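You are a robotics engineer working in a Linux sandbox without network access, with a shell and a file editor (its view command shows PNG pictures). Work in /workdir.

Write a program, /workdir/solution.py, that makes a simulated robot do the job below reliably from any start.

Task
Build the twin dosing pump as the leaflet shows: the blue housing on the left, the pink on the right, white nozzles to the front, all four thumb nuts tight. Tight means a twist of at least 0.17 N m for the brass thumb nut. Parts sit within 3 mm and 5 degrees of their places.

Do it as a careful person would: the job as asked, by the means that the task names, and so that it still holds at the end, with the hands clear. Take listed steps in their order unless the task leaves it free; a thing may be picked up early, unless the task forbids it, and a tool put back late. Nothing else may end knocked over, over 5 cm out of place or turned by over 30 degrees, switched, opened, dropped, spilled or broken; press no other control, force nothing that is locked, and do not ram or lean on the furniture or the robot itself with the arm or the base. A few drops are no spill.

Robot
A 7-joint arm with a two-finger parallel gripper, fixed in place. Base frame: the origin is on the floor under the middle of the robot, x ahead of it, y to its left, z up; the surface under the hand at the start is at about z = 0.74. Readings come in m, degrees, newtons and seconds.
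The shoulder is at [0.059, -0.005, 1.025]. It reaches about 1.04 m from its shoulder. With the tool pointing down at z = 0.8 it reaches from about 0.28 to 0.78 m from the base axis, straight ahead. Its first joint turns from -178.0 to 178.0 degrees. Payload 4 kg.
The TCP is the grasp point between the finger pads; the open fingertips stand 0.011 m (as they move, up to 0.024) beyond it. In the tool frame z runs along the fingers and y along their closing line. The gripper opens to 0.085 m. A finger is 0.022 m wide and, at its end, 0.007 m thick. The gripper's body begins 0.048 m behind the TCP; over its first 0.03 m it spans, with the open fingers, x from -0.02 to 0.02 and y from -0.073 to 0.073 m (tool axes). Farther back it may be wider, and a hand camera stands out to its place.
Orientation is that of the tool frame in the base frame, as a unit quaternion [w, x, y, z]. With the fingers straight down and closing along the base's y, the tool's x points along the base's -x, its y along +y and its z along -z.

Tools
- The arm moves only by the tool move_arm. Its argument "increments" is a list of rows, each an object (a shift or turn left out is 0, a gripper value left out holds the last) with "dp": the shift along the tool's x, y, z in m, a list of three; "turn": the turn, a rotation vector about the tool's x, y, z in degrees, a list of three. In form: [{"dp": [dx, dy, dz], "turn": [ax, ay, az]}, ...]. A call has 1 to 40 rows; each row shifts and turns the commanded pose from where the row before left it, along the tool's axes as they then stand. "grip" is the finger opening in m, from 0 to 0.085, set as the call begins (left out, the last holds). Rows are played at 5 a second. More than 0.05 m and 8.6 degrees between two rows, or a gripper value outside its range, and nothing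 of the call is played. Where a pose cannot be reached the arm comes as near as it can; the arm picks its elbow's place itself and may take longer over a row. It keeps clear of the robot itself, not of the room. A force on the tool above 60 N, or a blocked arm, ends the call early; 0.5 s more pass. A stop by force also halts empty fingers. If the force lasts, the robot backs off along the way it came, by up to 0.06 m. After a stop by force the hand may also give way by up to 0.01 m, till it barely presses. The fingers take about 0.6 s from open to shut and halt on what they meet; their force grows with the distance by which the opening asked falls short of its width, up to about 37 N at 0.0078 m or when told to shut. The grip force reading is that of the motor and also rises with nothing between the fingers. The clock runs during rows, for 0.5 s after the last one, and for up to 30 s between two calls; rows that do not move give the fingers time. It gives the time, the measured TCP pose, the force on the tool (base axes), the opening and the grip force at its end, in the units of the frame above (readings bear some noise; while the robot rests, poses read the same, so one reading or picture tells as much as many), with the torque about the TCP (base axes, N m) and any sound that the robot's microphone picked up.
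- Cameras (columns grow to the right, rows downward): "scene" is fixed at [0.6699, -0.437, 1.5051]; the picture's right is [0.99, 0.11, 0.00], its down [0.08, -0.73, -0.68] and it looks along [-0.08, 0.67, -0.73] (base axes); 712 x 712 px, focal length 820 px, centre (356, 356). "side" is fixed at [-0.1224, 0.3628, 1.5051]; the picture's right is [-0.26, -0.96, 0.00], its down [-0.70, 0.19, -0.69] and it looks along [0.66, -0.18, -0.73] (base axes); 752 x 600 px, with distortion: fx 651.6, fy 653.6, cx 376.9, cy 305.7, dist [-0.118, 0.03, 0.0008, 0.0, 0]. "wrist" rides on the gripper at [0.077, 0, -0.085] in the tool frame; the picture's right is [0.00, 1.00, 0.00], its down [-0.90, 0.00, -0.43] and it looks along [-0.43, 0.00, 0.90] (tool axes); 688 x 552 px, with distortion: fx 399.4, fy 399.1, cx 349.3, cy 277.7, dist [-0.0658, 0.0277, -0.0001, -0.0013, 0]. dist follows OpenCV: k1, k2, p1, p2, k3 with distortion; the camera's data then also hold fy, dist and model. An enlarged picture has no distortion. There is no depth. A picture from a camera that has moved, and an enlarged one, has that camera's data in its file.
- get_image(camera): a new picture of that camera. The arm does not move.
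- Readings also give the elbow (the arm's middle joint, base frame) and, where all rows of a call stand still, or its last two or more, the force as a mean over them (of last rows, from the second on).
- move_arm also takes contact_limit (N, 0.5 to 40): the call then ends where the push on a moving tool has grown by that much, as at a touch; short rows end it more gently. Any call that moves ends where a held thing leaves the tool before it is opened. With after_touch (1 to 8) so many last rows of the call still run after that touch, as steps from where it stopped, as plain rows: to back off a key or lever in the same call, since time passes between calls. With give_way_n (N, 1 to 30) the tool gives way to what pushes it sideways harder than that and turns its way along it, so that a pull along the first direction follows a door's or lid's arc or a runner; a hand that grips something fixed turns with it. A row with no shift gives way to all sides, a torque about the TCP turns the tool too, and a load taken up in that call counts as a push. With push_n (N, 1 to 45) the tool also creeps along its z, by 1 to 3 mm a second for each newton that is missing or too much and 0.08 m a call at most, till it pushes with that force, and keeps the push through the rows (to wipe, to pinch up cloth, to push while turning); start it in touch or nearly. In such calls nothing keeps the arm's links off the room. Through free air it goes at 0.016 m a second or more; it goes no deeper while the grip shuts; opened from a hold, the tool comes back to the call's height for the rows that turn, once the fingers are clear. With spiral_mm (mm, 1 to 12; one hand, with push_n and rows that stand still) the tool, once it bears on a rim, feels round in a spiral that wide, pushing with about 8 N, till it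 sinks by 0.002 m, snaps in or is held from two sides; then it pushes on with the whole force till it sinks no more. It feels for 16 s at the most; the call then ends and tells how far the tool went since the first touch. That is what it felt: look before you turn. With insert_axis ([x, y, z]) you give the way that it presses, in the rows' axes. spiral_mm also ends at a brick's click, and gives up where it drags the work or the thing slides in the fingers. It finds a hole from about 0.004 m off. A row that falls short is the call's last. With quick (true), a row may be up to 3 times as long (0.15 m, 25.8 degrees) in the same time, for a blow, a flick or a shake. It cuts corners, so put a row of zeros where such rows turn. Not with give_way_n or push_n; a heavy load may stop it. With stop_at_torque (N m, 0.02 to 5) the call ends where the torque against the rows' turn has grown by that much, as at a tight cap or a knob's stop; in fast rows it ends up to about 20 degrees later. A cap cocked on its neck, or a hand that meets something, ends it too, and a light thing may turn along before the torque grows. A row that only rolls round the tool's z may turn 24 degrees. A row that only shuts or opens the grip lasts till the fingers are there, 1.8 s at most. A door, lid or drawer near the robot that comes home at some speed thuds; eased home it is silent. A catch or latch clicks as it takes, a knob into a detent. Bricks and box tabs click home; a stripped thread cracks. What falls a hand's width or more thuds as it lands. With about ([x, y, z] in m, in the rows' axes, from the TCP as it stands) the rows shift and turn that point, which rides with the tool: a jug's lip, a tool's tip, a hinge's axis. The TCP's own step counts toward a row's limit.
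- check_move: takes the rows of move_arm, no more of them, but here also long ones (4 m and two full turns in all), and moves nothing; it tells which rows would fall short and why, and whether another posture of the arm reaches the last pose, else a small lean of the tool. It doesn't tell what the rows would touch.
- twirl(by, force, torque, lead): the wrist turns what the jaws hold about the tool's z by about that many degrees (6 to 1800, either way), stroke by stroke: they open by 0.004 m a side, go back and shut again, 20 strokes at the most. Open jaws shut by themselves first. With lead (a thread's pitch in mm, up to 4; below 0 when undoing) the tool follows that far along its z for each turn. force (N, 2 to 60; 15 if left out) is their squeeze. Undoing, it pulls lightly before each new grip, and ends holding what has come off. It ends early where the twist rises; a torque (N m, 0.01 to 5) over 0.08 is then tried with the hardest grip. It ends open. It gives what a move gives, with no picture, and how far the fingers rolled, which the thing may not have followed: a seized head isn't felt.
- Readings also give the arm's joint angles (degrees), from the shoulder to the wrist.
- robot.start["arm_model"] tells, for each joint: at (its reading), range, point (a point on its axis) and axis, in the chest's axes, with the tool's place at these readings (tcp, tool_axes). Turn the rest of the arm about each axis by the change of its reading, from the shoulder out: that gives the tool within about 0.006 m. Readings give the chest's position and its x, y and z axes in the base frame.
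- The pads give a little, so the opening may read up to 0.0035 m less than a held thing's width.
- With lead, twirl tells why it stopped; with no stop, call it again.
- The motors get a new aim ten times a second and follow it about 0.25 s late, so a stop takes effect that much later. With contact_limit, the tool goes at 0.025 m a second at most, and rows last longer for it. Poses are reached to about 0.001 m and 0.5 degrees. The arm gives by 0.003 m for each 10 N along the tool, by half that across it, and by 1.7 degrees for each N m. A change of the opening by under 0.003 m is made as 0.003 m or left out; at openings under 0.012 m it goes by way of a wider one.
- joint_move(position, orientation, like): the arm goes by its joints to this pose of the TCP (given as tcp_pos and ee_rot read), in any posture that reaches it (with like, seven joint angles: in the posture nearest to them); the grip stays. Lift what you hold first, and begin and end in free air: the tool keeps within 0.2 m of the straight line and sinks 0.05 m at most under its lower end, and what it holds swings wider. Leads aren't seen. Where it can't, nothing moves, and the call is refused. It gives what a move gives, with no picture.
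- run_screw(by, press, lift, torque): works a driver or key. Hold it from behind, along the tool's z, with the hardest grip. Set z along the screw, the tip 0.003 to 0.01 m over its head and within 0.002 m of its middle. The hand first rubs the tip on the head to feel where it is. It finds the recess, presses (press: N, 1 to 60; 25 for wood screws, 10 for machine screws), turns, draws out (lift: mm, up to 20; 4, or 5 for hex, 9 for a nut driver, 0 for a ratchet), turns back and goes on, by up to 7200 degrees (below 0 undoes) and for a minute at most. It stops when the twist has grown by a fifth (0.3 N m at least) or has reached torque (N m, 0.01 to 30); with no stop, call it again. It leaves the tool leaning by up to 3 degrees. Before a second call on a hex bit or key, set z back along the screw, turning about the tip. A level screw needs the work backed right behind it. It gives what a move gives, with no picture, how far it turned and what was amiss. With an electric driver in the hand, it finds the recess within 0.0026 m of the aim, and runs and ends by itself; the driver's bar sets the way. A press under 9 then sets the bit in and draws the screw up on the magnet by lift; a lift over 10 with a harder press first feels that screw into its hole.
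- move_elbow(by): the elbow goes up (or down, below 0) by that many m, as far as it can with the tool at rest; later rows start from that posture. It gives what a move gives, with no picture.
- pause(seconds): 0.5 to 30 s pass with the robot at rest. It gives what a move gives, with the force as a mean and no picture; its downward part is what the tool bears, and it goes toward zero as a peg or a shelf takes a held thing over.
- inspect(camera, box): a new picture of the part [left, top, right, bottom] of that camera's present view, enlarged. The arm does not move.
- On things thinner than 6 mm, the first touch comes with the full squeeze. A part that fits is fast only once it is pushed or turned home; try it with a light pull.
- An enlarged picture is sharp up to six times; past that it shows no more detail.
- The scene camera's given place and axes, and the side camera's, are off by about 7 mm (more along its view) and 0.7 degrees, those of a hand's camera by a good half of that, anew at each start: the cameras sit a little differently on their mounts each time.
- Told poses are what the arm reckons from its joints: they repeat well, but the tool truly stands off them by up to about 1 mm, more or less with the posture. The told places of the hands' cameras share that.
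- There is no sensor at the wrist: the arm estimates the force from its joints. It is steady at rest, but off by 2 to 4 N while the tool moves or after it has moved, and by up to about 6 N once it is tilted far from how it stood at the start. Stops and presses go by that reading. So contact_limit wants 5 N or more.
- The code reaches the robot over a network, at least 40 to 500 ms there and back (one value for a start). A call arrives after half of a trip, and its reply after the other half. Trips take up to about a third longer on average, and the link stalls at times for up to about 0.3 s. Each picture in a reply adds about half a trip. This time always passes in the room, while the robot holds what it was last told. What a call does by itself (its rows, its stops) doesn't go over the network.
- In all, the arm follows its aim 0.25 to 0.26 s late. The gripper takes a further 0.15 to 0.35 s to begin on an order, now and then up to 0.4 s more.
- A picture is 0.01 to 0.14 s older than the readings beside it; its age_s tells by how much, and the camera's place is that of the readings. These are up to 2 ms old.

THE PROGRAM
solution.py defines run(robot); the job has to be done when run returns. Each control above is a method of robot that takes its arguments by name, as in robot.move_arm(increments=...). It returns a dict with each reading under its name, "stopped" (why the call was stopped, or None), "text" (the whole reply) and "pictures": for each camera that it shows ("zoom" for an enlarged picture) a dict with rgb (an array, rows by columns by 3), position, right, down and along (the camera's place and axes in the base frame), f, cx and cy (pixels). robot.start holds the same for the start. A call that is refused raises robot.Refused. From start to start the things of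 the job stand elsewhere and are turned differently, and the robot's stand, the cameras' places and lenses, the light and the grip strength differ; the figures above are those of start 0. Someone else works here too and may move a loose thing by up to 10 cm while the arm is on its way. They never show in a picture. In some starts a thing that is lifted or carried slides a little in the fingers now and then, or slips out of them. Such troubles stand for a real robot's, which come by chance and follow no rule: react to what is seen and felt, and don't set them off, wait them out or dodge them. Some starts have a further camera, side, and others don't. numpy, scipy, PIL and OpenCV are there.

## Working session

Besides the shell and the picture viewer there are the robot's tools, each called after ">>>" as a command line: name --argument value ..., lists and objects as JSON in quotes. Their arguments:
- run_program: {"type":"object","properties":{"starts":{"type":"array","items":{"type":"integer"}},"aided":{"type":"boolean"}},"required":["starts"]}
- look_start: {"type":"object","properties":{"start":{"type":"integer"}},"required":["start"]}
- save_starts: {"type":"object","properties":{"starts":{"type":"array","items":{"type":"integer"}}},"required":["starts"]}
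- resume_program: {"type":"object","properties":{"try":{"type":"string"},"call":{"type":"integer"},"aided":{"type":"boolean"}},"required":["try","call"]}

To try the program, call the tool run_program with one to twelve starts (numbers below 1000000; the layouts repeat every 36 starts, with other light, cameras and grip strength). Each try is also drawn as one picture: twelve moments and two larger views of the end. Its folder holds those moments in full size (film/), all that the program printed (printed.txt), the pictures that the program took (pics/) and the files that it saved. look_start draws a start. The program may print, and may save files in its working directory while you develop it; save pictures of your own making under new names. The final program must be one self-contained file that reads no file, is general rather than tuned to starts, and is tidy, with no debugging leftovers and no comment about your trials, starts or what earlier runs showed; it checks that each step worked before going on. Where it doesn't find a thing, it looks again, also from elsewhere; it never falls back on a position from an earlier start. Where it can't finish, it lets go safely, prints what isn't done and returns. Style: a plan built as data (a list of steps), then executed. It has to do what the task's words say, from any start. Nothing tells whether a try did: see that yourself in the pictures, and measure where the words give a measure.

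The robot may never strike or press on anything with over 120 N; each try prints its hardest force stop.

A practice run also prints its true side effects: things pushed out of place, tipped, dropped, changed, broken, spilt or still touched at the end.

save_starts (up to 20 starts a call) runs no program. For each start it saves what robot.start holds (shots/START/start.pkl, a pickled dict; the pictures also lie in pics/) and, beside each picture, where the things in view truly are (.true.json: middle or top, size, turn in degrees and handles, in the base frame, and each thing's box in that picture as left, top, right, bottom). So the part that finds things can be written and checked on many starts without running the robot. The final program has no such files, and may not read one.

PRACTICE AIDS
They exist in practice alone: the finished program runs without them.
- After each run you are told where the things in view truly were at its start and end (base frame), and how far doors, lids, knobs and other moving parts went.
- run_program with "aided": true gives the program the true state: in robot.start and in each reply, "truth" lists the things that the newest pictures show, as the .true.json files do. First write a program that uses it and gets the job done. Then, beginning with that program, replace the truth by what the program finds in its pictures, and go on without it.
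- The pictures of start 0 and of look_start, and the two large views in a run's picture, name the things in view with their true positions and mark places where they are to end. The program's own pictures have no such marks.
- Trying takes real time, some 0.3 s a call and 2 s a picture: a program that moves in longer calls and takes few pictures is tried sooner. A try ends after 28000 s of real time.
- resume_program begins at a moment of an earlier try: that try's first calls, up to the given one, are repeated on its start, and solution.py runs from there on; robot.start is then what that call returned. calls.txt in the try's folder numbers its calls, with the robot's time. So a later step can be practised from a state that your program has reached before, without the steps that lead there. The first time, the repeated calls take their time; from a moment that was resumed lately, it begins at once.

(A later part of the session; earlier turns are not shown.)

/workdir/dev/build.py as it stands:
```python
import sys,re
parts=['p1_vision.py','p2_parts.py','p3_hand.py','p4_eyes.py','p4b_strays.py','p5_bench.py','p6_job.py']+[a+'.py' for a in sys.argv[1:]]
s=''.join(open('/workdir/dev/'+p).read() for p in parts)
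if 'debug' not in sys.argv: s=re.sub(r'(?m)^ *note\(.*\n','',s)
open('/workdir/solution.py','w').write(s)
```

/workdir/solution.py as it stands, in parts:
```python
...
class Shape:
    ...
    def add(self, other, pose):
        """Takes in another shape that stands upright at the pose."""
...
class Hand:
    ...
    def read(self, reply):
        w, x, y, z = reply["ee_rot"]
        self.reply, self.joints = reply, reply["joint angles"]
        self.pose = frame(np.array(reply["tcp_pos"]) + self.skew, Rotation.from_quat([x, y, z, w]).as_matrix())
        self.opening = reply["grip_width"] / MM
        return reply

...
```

>>> run_program --starts '[121,133,136,137,138,139,140,141,142,143,111,113]'

```text
start 121: the program ran to its end; ended at 1825 s after 727 calls; force stops 0; side effects: none; picture: runs/032_start121/film.png
truly, at the start (base frame, m): pump drive middle [0.438, 0.287, 0.796], turned 6.0 degrees; rotor middle [0.308, 0.421, 0.759], turned -45.0 degrees; roller middle [0.249, 0.544, 0.752], turned -55.0 degrees; roller middle [0.272, 0.457, 0.752], turned 40.0 degrees; roller middle [0.184, 0.422, 0.748], turned -142.0 degrees; roller middle [0.195, 0.477, 0.752], turned -82.0 degrees; roller cage middle [0.368, 0.481, 0.751], turned -45.0 degrees; blue pump housing middle [0.409, 0.557, 0.775], turned -45.0 degrees; rotor middle [0.59, 0.138, 0.759], turned -45.0 degrees; roller middle [0.699, 0.09, 0.752], turned 141.0 degrees; roller middle [0.803, 0.098, 0.752], turned 82.0 degrees; roller middle [0.701, 0.016, 0.752], turned -113.0 degrees; roller middle [0.609, -0.021, 0.748], turned 148.0 degrees; roller cage middle [0.651, 0.198, 0.751], turned -45.0 degrees; pink pump housing middle [0.727, 0.239, 0.775], turned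 -45.0 degrees; brass thumb nut middle [0.301, 0.583, 0.75], turned -45.0 degrees
truly, at the end (base frame, m): pump drive middle [0.439, 0.287, 0.796], turned 6.0 degrees; rotor middle [0.383, 0.281, 0.812], turned -87.0 degrees; roller middle [0.384, 0.263, 0.813], turned -118.0 degrees; roller middle [0.401, 0.282, 0.813], turned 62.0 degrees; roller middle [0.365, 0.28, 0.813], turned -125.0 degrees; roller middle [0.382, 0.298, 0.813], turned 8.0 degrees; roller cage middle [0.384, 0.281, 0.828], turned -87.0 degrees; blue pump housing middle [0.384, 0.276, 0.824], turned 6.0 degrees; rotor middle [0.494, 0.293, 0.812], turned 6.0 degrees; roller middle [0.513, 0.294, 0.813], turned -138.0 degrees; roller middle [0.496, 0.275, 0.813], turned 57.0 degrees; roller middle [0.493, 0.31, 0.813], turned -89.0 degrees; roller middle [0.477, 0.291, 0.813], turned -116.0 degrees; roller cage middle [0.495, 0.293, 0.828], turned 6.0 degrees; pink pump housing middle [0.495, 0.288, 0.824], turned 6.0 degrees; brass thumb nut middle [0.358, 0.249, 0.848], turned -50.0 degrees

start 133: the program ran to its end; ended at 1643 s after 771 calls; force stops 0; side effects: none; picture: runs/032_start133/film.png
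truly, at the start (base frame, m): pump drive middle [0.489, -0.224, 0.796], turned -47.0 degrees; rotor middle [0.415, -0.02, 0.759], turned -90.0 degrees; roller middle [0.351, 0.118, 0.748], turned -179.0 degrees; roller middle [0.324, 0.03, 0.748], turned 90.0 degrees; roller middle [0.575, 0.139, 0.752], turned 179.0 degrees; roller middle [0.46, 0.18, 0.752], turned -51.0 degrees; roller cage middle [0.5, -0.02, 0.751], turned -90.0 degrees; blue pump housing middle [0.583, 0.005, 0.775], turned -90.0 degrees; rotor middle [0.41, -0.421, 0.759], turned -88.0 degrees; roller middle [0.568, -0.585, 0.752], turned -159.0 degrees; roller middle [0.429, -0.551, 0.752], turned -122.0 degrees; roller middle [0.3, -0.481, 0.748], turned -43.0 degrees; roller middle [0.505, -0.56, 0.752], turned 27.0 degrees; roller cage middle [0.495, -0.418, 0.751], turned -88.0 degrees; pink pump housing middle [0.579, -0.441, 0.775], turned -88.0 degrees; brass thumb nut middle [0.525, 0.1, 0.75], turned -90.0 degrees
truly, at the end (base frame, m): pump drive middle [0.489, -0.224, 0.796], turned -46.0 degrees; rotor middle [0.451, -0.183, 0.812], turned -135.0 degrees; roller middle [0.438, -0.171, 0.813], turned -85.0 degrees; roller middle [0.464, -0.196, 0.813], turned 112.0 degrees; roller middle [0.463, -0.171, 0.813], turned 158.0 degrees; roller middle [0.514, -0.278, 0.813], turned -93.0 degrees; roller cage middle [0.451, -0.183, 0.828], turned -135.0 degrees; blue pump housing middle [0.447, -0.187, 0.824], turned -47.0 degrees; rotor middle [0.527, -0.265, 0.812], turned -47.0 degrees; roller middle [0.54, -0.253, 0.813], turned -141.0 degrees; roller middle [0.515, -0.252, 0.813], turned -19.0 degrees; roller middle [0.438, -0.196, 0.813], turned 6.0 degrees; roller middle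 [0.54, -0.279, 0.813], turned 112.0 degrees; roller cage middle [0.527, -0.265, 0.828], turned -47.0 degrees; pink pump housing middle [0.524, -0.268, 0.824], turned -47.0 degrees; brass thumb nut middle [0.41, -0.182, 0.848], turned -101.0 degrees

start 136: the program ran to its end; ended at 1598 s after 729 calls; force stops 0; side effects: none; picture: runs/032_start136/film.png
truly, at the start (base frame, m): pump drive middle [0.36, -0.109, 0.796], turned 92.0 degrees; rotor middle [0.365, 0.08, 0.759], turned -90.0 degrees; roller middle [0.27, 0.177, 0.748], turned 164.0 degrees; roller middle [0.273, 0.113, 0.748], turned -12.0 degrees; roller middle [0.458, 0.26, 0.752], turned 51.0 degrees; roller middle [0.304, 0.282, 0.748], turned 5.0 degrees; roller cage middle [0.45, 0.08, 0.751], turned -90.0 degrees; blue pump housing middle [0.533, 0.105, 0.775], turned -90.0 degrees; rotor middle [0.365, -0.32, 0.759], turned -90.0 degrees; roller middle [0.429, -0.448, 0.752], turned -21.0 degrees; roller middle [0.48, -0.475, 0.752], turned 10.0 degrees; roller middle [0.333, -0.501, 0.752], turned 28.0 degrees; roller middle [0.25, -0.392, 0.748], turned 164.0 degrees; roller cage middle [0.45, -0.32, 0.751], turned -90.0 degrees; pink pump housing middle [0.533, -0.345, 0.775], turned -90.0 degrees; brass thumb nut middle [0.475, 0.2, 0.75], turned -90.0 degrees
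truly, at the end (base frame, m): pump drive middle [0.36, -0.11, 0.796], turned 92.0 degrees; rotor middle [0.358, -0.054, 0.812], turned -88.0 degrees; roller middle [0.357, -0.036, 0.813], turned 124.0 degrees; roller middle [0.344, -0.165, 0.813], turned -100.0 degrees; roller middle [0.358, -0.072, 0.813], turned 7.0 degrees; roller middle [0.339, -0.055, 0.813], turned -13.0 degrees; roller cage middle [0.357, -0.054, 0.828], turned -88.0 degrees; blue pump housing middle [0.367, -0.166, 0.824], turned 92.0 degrees; rotor middle [0.362, -0.166, 0.812], turned -91.0 degrees; roller middle [0.362, -0.183, 0.813], turned 22.0 degrees; roller middle [0.38, -0.166, 0.813], turned -48.0 degrees; roller middle [0.375, -0.053, 0.813], turned 61.0 degrees; roller middle [0.363, -0.148, 0.813], turned -141.0 degrees; roller cage middle [0.362, -0.166, 0.828], turned -91.0 degrees; pink pump housing middle [0.362, -0.053, 0.824], turned 92.0 degrees; brass thumb nut middle [0.333, -0.138, 0.848], turned -66.0 degrees

start 137: the program ran to its end; ended at 1697 s after 767 calls; force stops 0; side effects: none; picture: runs/032_start137/film.png
truly, at the start (base frame, m): pump drive middle [0.547, 0.133, 0.796], turned 84.0 degrees; rotor middle [0.373, 0.28, 0.759], turned -48.0 degrees; roller middle [0.319, 0.418, 0.752], turned 166.0 degrees; roller middle [0.228, 0.386, 0.752], turned -2.0 degrees; roller middle [0.397, 0.52, 0.752], turned 8.0 degrees; roller middle [0.361, 0.534, 0.752], turned -101.0 degrees; roller cage middle [0.436, 0.337, 0.751], turned -48.0 degrees; blue pump housing middle [0.482, 0.411, 0.775], turned -48.0 degrees; rotor middle [0.661, -0.004, 0.759], turned -45.0 degrees; roller middle [0.629, -0.132, 0.748], turned -162.0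 degrees; roller middle [0.616, -0.099, 0.748], turned 48.0 degrees; roller middle [0.771, -0.135, 0.752], turned 141.0 degrees; roller middle [0.841, -0.087, 0.752], turned 166.0 degrees; roller cage middle [0.721, 0.056, 0.751], turned -45.0 degrees; pink pump housing middle [0.798, 0.098, 0.775], turned -45.0 degrees; brass thumb nut middle [0.379, 0.426, 0.75], turned -179.0 degrees
truly, at the end (base frame, m): pump drive middle [0.547, 0.133, 0.796], turned 84.0 degrees; rotor middle [0.553, 0.189, 0.812], turned -97.0 degrees; roller middle [0.555, 0.207, 0.813], turned 106.0 degrees; roller middle [0.535, 0.191, 0.813], turned -119.0 degrees; roller middle [0.551, 0.171, 0.813], turned -31.0 degrees; roller middle [0.571, 0.187, 0.813], turned -47.0 degrees; roller cage middle [0.553, 0.189, 0.828], turned -97.0 degrees; blue pump housing middle [0.547, 0.077, 0.824], turned 84.0 degrees; rotor middle [0.542, 0.078, 0.812], turned -95.0 degrees; roller middle [0.541, 0.06, 0.813], turned -152.0 degrees; roller middle [0.544, 0.096, 0.813], turned 60.0 degrees; roller middle [0.525, 0.08, 0.813], turned -103.0 degrees; roller middle [0.561, 0.076, 0.813], turned 126.0 degrees; roller cage middle [0.543, 0.078, 0.828], turned -5.0 degrees; pink pump housing middle [0.558, 0.189, 0.824], turned 84.0 degrees; brass thumb nut middle [0.579, 0.158, 0.848], turned -170.0 degrees

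start 138: the program ran to its end; ended at 1825 s after 784 calls; force stops 0; side effects: none; picture: runs/032_start138/film.png
truly, at the start (base frame, m): pump drive middle [0.38, -0.304, 0.796], turned -157.0 degrees; rotor middle [0.365, -0.12, 0.759], turned -90.0 degrees; roller middle [0.276, -0.084, 0.748], turned -124.0 degrees; roller middle [0.459, -0.046, 0.752], turned -46.0 degrees; roller middle [0.411, 0.099, 0.748], turned 69.0 degrees; roller middle [0.378, -0.034, 0.752], turned -179.0 degrees; roller cage middle [0.45, -0.12, 0.751], turned -90.0 degrees; blue pump housing middle [0.533, -0.095, 0.775], turned -90.0 degrees; rotor middle [0.345, -0.512, 0.759], turned -89.0 degrees; roller middle [0.327, -0.657, 0.752], turned 136.0 degrees; roller middle [0.426, -0.593, 0.752], turned -116.0 degrees; roller middle [0.359, -0.619, 0.752], turned 74.0 degrees; roller middle [0.263, -0.644, 0.748], turned 170.0 degrees; roller cage middle [0.43, -0.511, 0.751], turned -89.0 degrees; pink pump housing middle [0.514, -0.534, 0.775], turned -89.0 degrees; brass thumb nut middle [0.458, 0.005, 0.75], turned 150.0 degrees
truly, at the end (base frame, m): pump drive middle [0.38, -0.304, 0.796], turned -158.0 degrees; rotor middle [0.432, -0.283, 0.812], turned -158.0 degrees; roller middle [0.439, -0.3, 0.813], turned -78.0 degrees; roller middle [0.416, -0.289, 0.813], turned -80.0 degrees; roller middle [0.322, -0.31, 0.813], turned -153.0 degrees; roller middle [0.449, -0.276, 0.813], turned 115.0 degrees; roller cage middle [0.433, -0.283, 0.828], turned -68.0 degrees; blue pump housing middle [0.43, -0.278, 0.824], turned -158.0 degrees; rotor middle [0.329, -0.326, 0.812], turned -157.0 degrees; roller middle [0.336, -0.342, 0.813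], turned 171.0 degrees; roller middle [0.426, -0.266, 0.813], turned -31.0 degrees; roller middle [0.313, -0.333, 0.813], turned 70.0 degrees; roller middle [0.346, -0.319, 0.813], turned -179.0 degrees; roller cage middle [0.33, -0.326, 0.828], turned -67.0 degrees; pink pump housing middle [0.326, -0.322, 0.824], turned -158.0 degrees; brass thumb nut middle [0.447, -0.246, 0.848], turned 159.0 degrees

start 139: the program ran to its end; ended at 1705 s after 749 calls; force stops 0; side effects: none; picture: runs/032_start139/film.png
truly, at the start (base frame, m): pump drive middle [0.395, -0.227, 0.796], turned -108.0 degrees; rotor middle [0.355, -0.025, 0.759], turned -88.0 degrees; roller middle [0.266, 0.026, 0.748], turned 163.0 degrees; roller middle [0.336, 0.134, 0.752], turned -75.0 degrees; roller middle [0.493, 0.177, 0.752], turned 131.0 degrees; roller middle [0.337, 0.029, 0.752], turned -138.0 degrees; roller cage middle [0.44, -0.021, 0.751], turned -88.0 degrees; blue pump housing middle [0.522, 0.008, 0.775], turned -88.0 degrees; rotor middle [0.366, -0.43, 0.759], turned -88.0 degrees; roller middle [0.3, -0.51, 0.748], turned -74.0 degrees; roller middle [0.468, -0.499, 0.752], turned -157.0 degrees; roller middle [0.261, -0.525, 0.748], turned -54.0 degrees; roller middle [0.415, -0.59, 0.752], turned 126.0 degrees; roller cage middle [0.451, -0.427, 0.751], turned -88.0 degrees; pink pump housing middle [0.535, -0.45, 0.775], turned -88.0 degrees; brass thumb nut middle [0.46, 0.1, 0.75], turned -88.0 degrees
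truly, at the end (base frame, m): pump drive middle [0.395, -0.227, 0.796], turned -108.0 degrees; rotor middle [0.413, -0.174, 0.812], turned -107.0 degrees; roller middle [0.418, -0.156, 0.813], turned 123.0 degrees; roller middle [0.396, -0.168, 0.813], turned 155.0 degrees; roller middle [0.361, -0.274, 0.813], turned -9.0 degrees; roller middle [0.407, -0.191, 0.813], turned -169.0 degrees; roller cage middle [0.413, -0.173, 0.828], turned -107.0 degrees; blue pump housing middle [0.408, -0.172, 0.824], turned -108.0 degrees; rotor middle [0.378, -0.28, 0.812], turned -108.0 degrees; roller middle [0.373, -0.296, 0.813], turned -91.0 degrees; roller middle [0.429, -0.179, 0.813], turned -57.0 degrees; roller middle [0.384, -0.263, 0.813], turned -8.0 degrees; roller middle [0.395, -0.285, 0.813], turned 95.0 degrees; roller cage middle [0.378, -0.279, 0.828], turned -108.0 degrees; pink pump housing middle [0.373, -0.279, 0.824], turned -108.0 degrees; brass thumb nut middle [0.394, -0.138, 0.848], turned -93.0 degrees

start 140: the program ran to its end; ended at 1771 s after 771 calls; force stops 0; side effects: none; picture: runs/032_start140/film.png
truly, at the start (base frame, m): pump drive middle [0.535, 0.313, 0.796], turned 44.0 degrees; rotor middle [0.308, 0.421, 0.759], turned -45.0 degrees; roller middle [0.203, 0.387, 0.748], turned 62.0 degrees; roller middle [0.247, 0.562, 0.752], turned -97.0 degrees; roller middle [0.227, 0.622, 0.752], turned -163.0 degrees; roller middle [0.177, 0.535, 0.752], turned -143.0 degrees; roller cage middle [0.368, 0.481, 0.751], turned -45.0 degrees; blue pump housing middle [0.409, 0.557, 0.775], turned -45.0 degrees; rotor middle [0.582, 0.126, 0.759], turned -43.0 degrees; roller middle [0.668, 0.038, 0.752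], turned 151.0 degrees; roller middle [0.788, 0.115, 0.752], turned 29.0 degrees; roller middle [0.819, 0.15, 0.752], turned -50.0 degrees; roller middle [0.573, 0.013, 0.748], turned -16.0 degrees; roller cage middle [0.641, 0.188, 0.751], turned -43.0 degrees; pink pump housing middle [0.716, 0.231, 0.775], turned -43.0 degrees; brass thumb nut middle [0.301, 0.583, 0.75], turned -45.0 degrees
truly, at the end (base frame, m): pump drive middle [0.535, 0.313, 0.796], turned 44.0 degrees; rotor middle [0.576, 0.352, 0.812], turned -45.0 degrees; roller middle [0.483, 0.262, 0.813], turned -53.0 degrees; roller middle [0.588, 0.365, 0.813], turned 142.0 degrees; roller middle [0.563, 0.365, 0.813], turned 55.0 degrees; roller middle [0.563, 0.339, 0.813], turned 96.0 degrees; roller cage middle [0.576, 0.352, 0.828], turned -45.0 degrees; blue pump housing middle [0.499, 0.27, 0.824], turned 44.0 degrees; rotor middle [0.495, 0.274, 0.812], turned 44.0 degrees; roller middle [0.509, 0.286, 0.813], turned 109.0 degrees; roller middle [0.483, 0.287, 0.813], turned 82.0 degrees; roller middle [0.507, 0.261, 0.813], turned -28.0 degrees; roller middle [0.589, 0.34, 0.813], turned 96.0 degrees; roller cage middle [0.495, 0.274, 0.828], turned -47.0 degrees; pink pump housing middle [0.579, 0.349, 0.824], turned 45.0 degrees; brass thumb nut middle [0.575, 0.312, 0.848], turned -55.0 degrees

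start 141: the program ran to its end; ended at 1835 s after 825 calls; force stops 0; side effects: none; picture: runs/032_start141/film.png
truly, at the start (base frame, m): pump drive middle [0.608, 0.315, 0.796], turned 77.0 degrees; rotor middle [0.414, 0.385, 0.759], turned -45.0 degrees; roller middle [0.39, 0.641, 0.752], turned 4.0 degrees; roller middle [0.331, 0.354, 0.748], turned -55.0 degrees; roller middle [0.367, 0.462, 0.752], turned 14.0 degrees; roller middle [0.315, 0.547, 0.752], turned 22.0 degrees; roller cage middle [0.474, 0.445, 0.751], turned -45.0 degrees; blue pump housing middle [0.515, 0.522, 0.775], turned -45.0 degrees; rotor middle [0.692, 0.118, 0.759], turned -49.0 degrees; roller middle [0.809, 0.125, 0.752], turned 79.0 degrees; roller middle [0.687, -0.031, 0.748], turned -176.0 degrees; roller middle [0.81, -0.021, 0.752], turned 31.0 degrees; roller middle [0.643, -0.006, 0.748], turned -133.0 degrees; roller cage middle [0.755, 0.174, 0.751], turned -49.0 degrees; pink pump housing middle [0.834, 0.21, 0.775], turned -49.0 degrees; brass thumb nut middle [0.424, 0.538, 0.75], turned 158.0 degrees
truly, at the end (base frame, m): pump drive middle [0.608, 0.315, 0.796], turned 77.0 degrees; rotor middle [0.621, 0.369, 0.812], turned -13.0 degrees; roller middle [0.604, 0.373, 0.813], turned -89.0 degrees; roller middle [0.578, 0.264, 0.813], turned -52.0 degrees; roller middle [0.625, 0.387, 0.813], turned -62.0 degrees; roller middle [0.617, 0.352, 0.813], turned -108.0 degrees; roller cage middle [0.595, 0.26, 0.828], turned -103.0 degrees; blue pump housing middle [0.6, 0.259, 0.824], turned 76.0 degrees; rotor middle [0.595, 0.26, 0.812], turned -103.0 degrees; roller middle [0.599, 0.277, 0.813], turned -138.0 degrees;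 roller middle [0.613, 0.255, 0.813], turned -86.0 degrees; roller middle [0.638, 0.365, 0.813], turned 105.0 degrees; roller middle [0.591, 0.242, 0.813], turned -145.0 degrees; roller cage middle [0.621, 0.37, 0.828], turned -13.0 degrees; pink pump housing middle [0.626, 0.368, 0.824], turned 77.0 degrees; brass thumb nut middle [0.642, 0.335, 0.848], turned 175.0 degrees

start 142: the program ran to its end; ended at 1832 s after 760 calls; force stops 0; side effects: none; picture: runs/032_start142/film.png
truly, at the start (base frame, m): pump drive middle [0.382, -0.292, 0.796], turned 9.0 degrees; rotor middle [0.365, -0.07, 0.759], turned -90.0 degrees; roller middle [0.354, 0.07, 0.752], turned 133.0 degrees; roller middle [0.27, 0.12, 0.748], turned 98.0 degrees; roller middle [0.443, -0.02, 0.752], turned 95.0 degrees; roller middle [0.303, 0.043, 0.748], turned 68.0 degrees; roller cage middle [0.45, -0.07, 0.751], turned -90.0 degrees; blue pump housing middle [0.533, -0.045, 0.775], turned -90.0 degrees; rotor middle [0.374, -0.46, 0.759], turned -93.0 degrees; roller middle [0.491, -0.647, 0.752], turned 155.0 degrees; roller middle [0.333, -0.559, 0.752], turned -20.0 degrees; roller middle [0.412, -0.615, 0.752], turned -85.0 degrees; roller middle [0.277, -0.542, 0.748], turned 31.0 degrees; roller cage middle [0.459, -0.464, 0.751], turned -93.0 degrees; pink pump housing middle [0.541, -0.493, 0.775], turned -93.0 degrees; brass thumb nut middle [0.475, 0.05, 0.75], turned -90.0 degrees
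truly, at the end (base frame, m): pump drive middle [0.382, -0.292, 0.796], turned 9.0 degrees; rotor middle [0.437, -0.284, 0.812], turned -171.0 degrees; roller middle [0.42, -0.287, 0.813], turned 33.0 degrees; roller middle [0.44, -0.302, 0.813], turned 89.0 degrees; roller middle [0.324, -0.283, 0.813], turned -57.0 degrees; roller middle [0.455, -0.281, 0.813], turned 0.0 degrees; roller cage middle [0.437, -0.284, 0.828], turned -81.0 degrees; blue pump housing middle [0.328, -0.306, 0.824], turned 9.0 degrees; rotor middle [0.327, -0.301, 0.812], turned -171.0 degrees; roller middle [0.434, -0.266, 0.813], turned -132.0 degrees; roller middle [0.31, -0.304, 0.813], turned 49.0 degrees; roller middle [0.33, -0.318, 0.813], turned -23.0 degrees; roller middle [0.345, -0.298, 0.813], turned 14.0 degrees; roller cage middle [0.327, -0.3, 0.828], turned -81.0 degrees; pink pump housing middle [0.438, -0.288, 0.824], turned 9.0 degrees; brass thumb nut middle [0.414, -0.316, 0.848], turned -100.0 degrees

start 143: the program ran to its end; ended at 1709 s after 762 calls; force stops 0; side effects: none; picture: runs/032_start143/film.png
truly, at the start (base frame, m): pump drive middle [0.514, 0.192, 0.796], turned -128.0 degrees; rotor middle [0.328, 0.323, 0.759], turned -51.0 degrees; roller middle [0.283, 0.481, 0.752], turned 93.0 degrees; roller middle [0.301, 0.436, 0.752], turned 50.0 degrees; roller middle [0.363, 0.419, 0.752], turned -114.0 degrees; roller middle [0.312, 0.568, 0.752], turned 57.0 degrees; roller cage middle [0.394, 0.377, 0.751], turned -51.0 degrees; blue pump housing middle [0.443, 0.449, 0.775], turned -51.0 degrees; rotor middle [0.626, 0.032, 0.759], turned -45.0 degrees; roller middle [0.824, 0.023, 0.752], turned -58.0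 degrees; roller middle [0.683, 0.017, 0.752], turned -93.0 degrees; roller middle [0.736, -0.098, 0.752], turned 71.0 degrees; roller middle [0.676, -0.151, 0.748], turned 45.0 degrees; roller cage middle [0.686, 0.092, 0.751], turned -45.0 degrees; pink pump housing middle [0.762, 0.133, 0.775], turned -45.0 degrees; brass thumb nut middle [0.338, 0.486, 0.75], turned -51.0 degrees
truly, at the end (base frame, m): pump drive middle [0.514, 0.191, 0.796], turned -128.0 degrees; rotor middle [0.48, 0.147, 0.812], turned -40.0 degrees; roller middle [0.494, 0.136, 0.813], turned 58.0 degrees; roller middle [0.535, 0.247, 0.813], turned 13.0 degrees; roller middle [0.56, 0.25, 0.813], turned 152.0 degrees; roller middle [0.466, 0.159, 0.813], turned 34.0 degrees; roller cage middle [0.48, 0.148, 0.828], turned -40.0 degrees; blue pump housing middle [0.545, 0.239, 0.824], turned -128.0 degrees; rotor middle [0.549, 0.236, 0.812], turned 52.0 degrees; roller middle [0.563, 0.225, 0.813], turned -30.0 degrees; roller middle [0.538, 0.222, 0.813], turned -133.0 degrees; roller middle [0.492, 0.161, 0.813], turned 44.0 degrees; roller middle [0.468, 0.134, 0.813], turned 20.0 degrees; roller cage middle [0.549, 0.236, 0.828], turned -37.0 degrees; pink pump housing middle [0.476, 0.15, 0.824], turned -128.0 degrees; brass thumb nut middle [0.544, 0.275, 0.848], turned -41.0 degrees

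start 111: the program ran to its end; ended at 1630 s after 708 calls; force stops 0; side effects: none; picture: runs/032_start111/film.png
truly, at the start (base frame, m): pump drive middle [0.442, 0.28, 0.796], turned 126.0 degrees; rotor middle [0.308, 0.421, 0.759], turned -45.0 degrees; roller middle [0.278, 0.61, 0.752], turned 30.0 degrees; roller middle [0.295, 0.474, 0.752], turned -76.0 degrees; roller middle [0.198, 0.395, 0.748], turned 40.0 degrees; roller middle [0.163, 0.435, 0.748], turned 101.0 degrees; roller cage middle [0.368, 0.481, 0.751], turned -45.0 degrees; blue pump housing middle [0.409, 0.557, 0.775], turned -45.0 degrees; rotor middle [0.594, 0.16, 0.759], turned -50.0 degrees; roller middle [0.656, 0.132, 0.752], turned -151.0 degrees; roller middle [0.599, 0.008, 0.748], turned -129.0 degrees; roller middle [0.655, 0.077, 0.752], turned -142.0 degrees; roller middle [0.719, 0.056, 0.752], turned -169.0 degrees; roller cage middle [0.66, 0.215, 0.751], turned -50.0 degrees; pink pump housing middle [0.74, 0.248, 0.775], turned -50.0 degrees; brass thumb nut middle [0.301, 0.583, 0.75], turned -45.0 degrees
truly, at the end (base frame, m): pump drive middle [0.441, 0.28, 0.796], turned 126.0 degrees; rotor middle [0.408, 0.325, 0.812], turned -143.0 degrees; roller middle [0.422, 0.336, 0.813], turned -31.0 degrees; roller middle [0.398, 0.34, 0.813], turned -102.0 degrees; roller middle [0.419, 0.311, 0.813], turned 0.0 degrees; roller middle [0.394, 0.315, 0.813], turned 149.0 degrees; roller cage middle [0.409, 0.326, 0.828], turned -53.0 degrees; blue pump housing middle [0.478, 0.238, 0.824], turned 126.0 degrees; rotor middle [0.475, 0.235, 0.812], turned -54.0 degrees; roller middle [0.46, 0.225, 0.813], turned 154.0 degrees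; roller middle [0.485, 0.221, 0.813], turned -95.0 degrees; roller middle [0.464, 0.25, 0.813], turned -120.0 degrees; roller middle [0.489, 0.246, 0.813], turned 142.0 degrees; roller cage middle [0.475, 0.235, 0.828], turned -54.0 degrees; pink pump housing middle [0.412, 0.328, 0.824], turned 126.0 degrees; brass thumb nut middle [0.435, 0.241, 0.848], turned -1.0 degrees

start 113: the program ran to its end; ended at 1567 s after 746 calls; force stops 0; side effects: none; picture: runs/032_start113/film.png
truly, at the start (base frame, m): pump drive middle [0.467, -0.183, 0.796], turned -157.0 degrees; rotor middle [0.415, 0.03, 0.759], turned -90.0 degrees; roller middle [0.333, 0.199, 0.748], turned -140.0 degrees; roller middle [0.604, 0.229, 0.752], turned 41.0 degrees; roller middle [0.33, 0.123, 0.748], turned -63.0 degrees; roller middle [0.426, 0.217, 0.752], turned 86.0 degrees; roller cage middle [0.5, 0.03, 0.751], turned -90.0 degrees; blue pump housing middle [0.583, 0.055, 0.775], turned -90.0 degrees; rotor middle [0.415, -0.37, 0.759], turned -90.0 degrees; roller middle [0.511, -0.438, 0.752], turned 136.0 degrees; roller middle [0.335, -0.422, 0.748], turned -36.0 degrees; roller middle [0.563, -0.547, 0.752], turned -101.0 degrees; roller middle [0.3, -0.475, 0.748], turned -113.0 degrees; roller cage middle [0.5, -0.37, 0.751], turned -90.0 degrees; pink pump housing middle [0.583, -0.395, 0.775], turned -90.0 degrees; brass thumb nut middle [0.525, 0.15, 0.75], turned -90.0 degrees
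truly, at the end (base frame, m): pump drive middle [0.467, -0.183, 0.796], turned -157.0 degrees; rotor middle [0.519, -0.161, 0.812], turned -68.0 degrees; roller middle [0.422, -0.221, 0.813], turned -126.0 degrees; roller middle [0.409, -0.188, 0.813], turned -88.0 degrees; roller middle [0.525, -0.178, 0.813], turned -89.0 degrees; roller middle [0.512, -0.145, 0.813], turned 9.0 degrees; roller cage middle [0.519, -0.161, 0.828], turned -158.0 degrees; blue pump housing middle [0.517, -0.157, 0.824], turned -157.0 degrees; rotor middle [0.416, -0.205, 0.812], turned -157.0 degrees; roller middle [0.502, -0.168, 0.813], turned 81.0 degrees; roller middle [0.536, -0.155, 0.813], turned -56.0 degrees; roller middle [0.432, -0.198, 0.813], turned -126.0 degrees; roller middle [0.399, -0.212, 0.813], turned -123.0 degrees; roller cage middle [0.416, -0.205, 0.828], turned -67.0 degrees; pink pump housing middle [0.414, -0.201, 0.824], turned -158.0 degrees; brass thumb nut middle [0.534, -0.124, 0.848], turned -82.0 degrees
```

```bash
cd /workdir
for d in runs/032_start*; do echo "$d done=$(grep -c ' DONE ' $d/log.txt) printed=$(wc -c < $d/printed.txt) worked=$(grep -c 'WORKED IN' $d/log.txt)"; grep "RETRY\|DROP\|RETRIEVED\|BUG\|SOUND" $d/log.txt | cut -c1-170; done; cat dev/nuts.py; python3 dev/nuts.py 032 2>&1 | cut -c1-200 | tail -60
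```

```text
runs/032_start111 done=18 printed=0 worked=1
[170.9] RETRY Trouble the roller is not where it was
runs/032_start113 done=18 printed=0 worked=0
runs/032_start121 done=18 printed=0 worked=0
runs/032_start133 done=18 printed=0 worked=0
runs/032_start136 done=18 printed=0 worked=0
runs/032_start137 done=18 printed=0 worked=0
runs/032_start138 done=18 printed=0 worked=0
runs/032_start139 done=18 printed=0 worked=0
runs/032_start140 done=18 printed=0 worked=0
[179.2] RETRY Trouble the roller is not where it was
runs/032_start141 done=18 printed=0 worked=0
[556.6] RETRY Trouble the roller cage is not where it was
[1531.0] RETRY Trouble a move was stopped: stopped in row 4: the held thing left the tool; the commanded pose is now the measured one
[1533.2] DROP thumb nut [444.33 583.7  882.38]
[1555.7] retrieve RETRIEVED back thumb nut on the right  cpu 11.4
runs/032_start142 done=18 printed=0 worked=0
runs/032_start143 done=18 printed=0 worked=0
[1226.0] RETRY Trouble the thumb nut is not where it was
import sys,re,glob
for d in sorted(glob.glob(f'/workdir/runs/{sys.argv[1]}_start*')):
    out=[];cur=[];z=None
    for l in open(d+'/log.txt'):
        m=re.match(r'\[[\d.]+\] twirl (\S+) (\S+) (.*?) \[',l)
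        if m: cur.append((float(m[1]) if m[1]!='None' else 0,'T' if 'torque' in m[3] else ('' if m[3]=='None' else '?'+m[3][:30])))
        m=re.match(r'\[[\d.]+\] seat .*nut.*?\[(.*?)\]',l)
        if m: z=float(m[1].split()[2])
        if 'DONE' in l and 'nut' in l:
            out.append(f'{sum(c[0] for c in cur):.0f}('+','.join(f'{c[0]:.0f}{c[1]}' for c in cur if c[1] or c is cur[-1])+f') z{z}');cur=[]
    print(d.split('/')[-1],' '.join(out))
032_start111 2187(226T,11T) z1.21 2159(192T,17T) z1.32 2178(226T,2T) z1.61 2160(199T,11T) z1.72
032_start113 2206(239T,17T) z1.44 2152(191T,11T) z1.93 2174(222T,2T) z1.28 2117(166T,1T) z1.39
032_start121 2199(247T,2T) z1.02 2198(200T,48T) z1.24 2225(264T,11T) z1.31 2176(179T,47T) z1.47
032_start133 2189(222T,17T) z1.28 2158(207T,1T) z1.37 2235(258T,27T) z1.33 2155(203T,2T) z1.44
032_start136 2199(247T,2T) z1.61 2164(197T,17T) z1.36 2199(247T,2T) z1.77 2157(206T,1T) z1.64
032_start137 2211(259T,2T) z1.17 2158(160T,48T) z1.24 2186(219T,17T) z1.06 2188(216T,22T) z1.4
032_start138 2216(239T,27T) z1.35 2204(160T,2T,2T) z1.67 2226(265T,11T) z1.22 2151(200T,1T) z0.96
032_start139 2214(247T,17T) z1.79 2158(206T,2T) z1.69 2175(223T,2T) z1.8 2212(199T,63T) z1.31
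032_start140 2218(251T,17T) z0.93 2335(184T,21T,90) z0.92 2234(245T,39T) z1.01 2211(159T,1T,11T) z1.56
032_start141 2192(234T,8T) z1.86 2175(196T,29T) z1.73 2183(222T,11T) z2.0 2212(231T,31T) z1.95
032_start142 2183(222T,11T) z1.26 2140(159T,31T) z1.55 2183(222T,11T) z1.1 2140(160T,30T) z1.55
032_start143 2210(243T,17T) z1.43 2127(175T,2T) z1.73 2200(239T,11T) z1.23 2153(192T,11T) z1.23
```

```bash
cd /workdir/dev && mkdir -p bak33 && cp p*.py bak33/ && python3 build.py && cd .. && python3 - <<'E'
import ast,re
s=open('solution.py').read(); t=ast.parse(s)
names=set()
for n in ast.walk(t):
    if isinstance(n,(ast.FunctionDef,ast.ClassDef)): names.add(n.name)
for n in t.body:
    if isinstance(n,ast.Assign):
        for x in ast.walk(n.targets[0]):
            if isinstance(x,ast.Name): names.add(x.id)
    if isinstance(n,(ast.Import,ast.ImportFrom)):
        for a in n.names: names.add(a.asname or a.name)
print('unused:',[n for n in names if len(re.findall(r'\b'+re.escape(n)+r'\b',s))<2])
for f in ast.walk(t):
    if isinstance(f,ast.FunctionDef):
        st={x.id for x in ast.walk(f) if isinstance(x,ast.Name) and isinstance(x.ctx,ast.Store)}|{a.arg for a in f.args.args}
        ld={x.id for x in ast.walk(f) if isinstance(x,ast.Name) and isinstance(x.ctx,ast.Load)}
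        u=st-ld-{'_','self'}
        if u: print('unused local',f.name,u)
print('long',[i+1 for i,l in enumerate(s.splitlines()) if len(l)>120])
print(re.findall(r'open\(|note\(|pickle|truth|imwrite',s))
E
grep -n "#" solution.py | grep -v "# -----" | cut -c1-170; md5sum solution.py
```

```text
unused: ['__post_init__']
long []
[]
562:    model: Callable      # makes its shape, with or without the edges that show only from below
565:    period: float        # it looks the same after this turn; 0 if it is round
566:    rings: tuple         # the level of its most telling circles, then their radii
567:    grips: tuple = ()    # the closing direction (None for any) and the width of each way to hold it upright
568:    tip: float = 0.0     # the level of the fingertips on it
569:    ledge: float = 0.0   # the level of what lies under the fingertips
570:    girths: tuple = ()   # the closing direction, the width and the span of levels of each way to hold it at all
571:    patch: tuple = (0, 0)  # the radius and level of a circle that shows its colour
572:    tint: tuple = ()     # the ranges of log(red / green) and log(green / blue) there
622:    entry: float       # how high above its seat it meets what guides it
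1138:        # Each direction of edge gets the same say, or any straight line would pass for a disc seen edge on.
1215:        self.drive = None    # its pose
1216:        self.built = {}      # for each step done, the pose of its part on the drive
1218:        self.trays = []      # their poses
1219:        self.leaflet = None  # its pose
1220:        self.spots = []      # places where a part may be set down, if there is room
1359:HEADROOM = 0.06      # from this far above a hold, the hand goes down by feel
1382:        self.snags = []      # tool poses at which something has failed in this step
1396:    # ---- parts that stand upright
1448:    # ---- parts that lie anyhow
1487:        # A part that is left on its side lies across the arm, where the hand can lean either way.
1528:SNUG, TIGHT = 0.22, 0.32   # N m; the reading of the torque may be off by 0.1
1529:PLAY, SEAT_PLAY = (0.7, 0.7, 0.1, 0.05, 0.05, 5), (0.5, 0.5, 2, 0.1, 0.1, 6)   # mm, then degrees
1545:        self.stray = None    # where the part of this step was lost, until it stands upright again
1564:    # ---- finding the drive
1616:    # ---- finding the parts
1666:    # ---- a part that was lost
1725:                # Either end may be its top; the one that points up or away from the robot is the easier.
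1742:    # ---- picking up
1807:    # ---- putting on
1827:            # A push on one of its pins turns it within its play on the shaft.
1923:            # The rotor has turned. The roller is kept with its pin, so that the next look finds them together.
1957:    # ---- the steps
62f1eb589cef622bd07d9f6d48deee5b  solution.py
```

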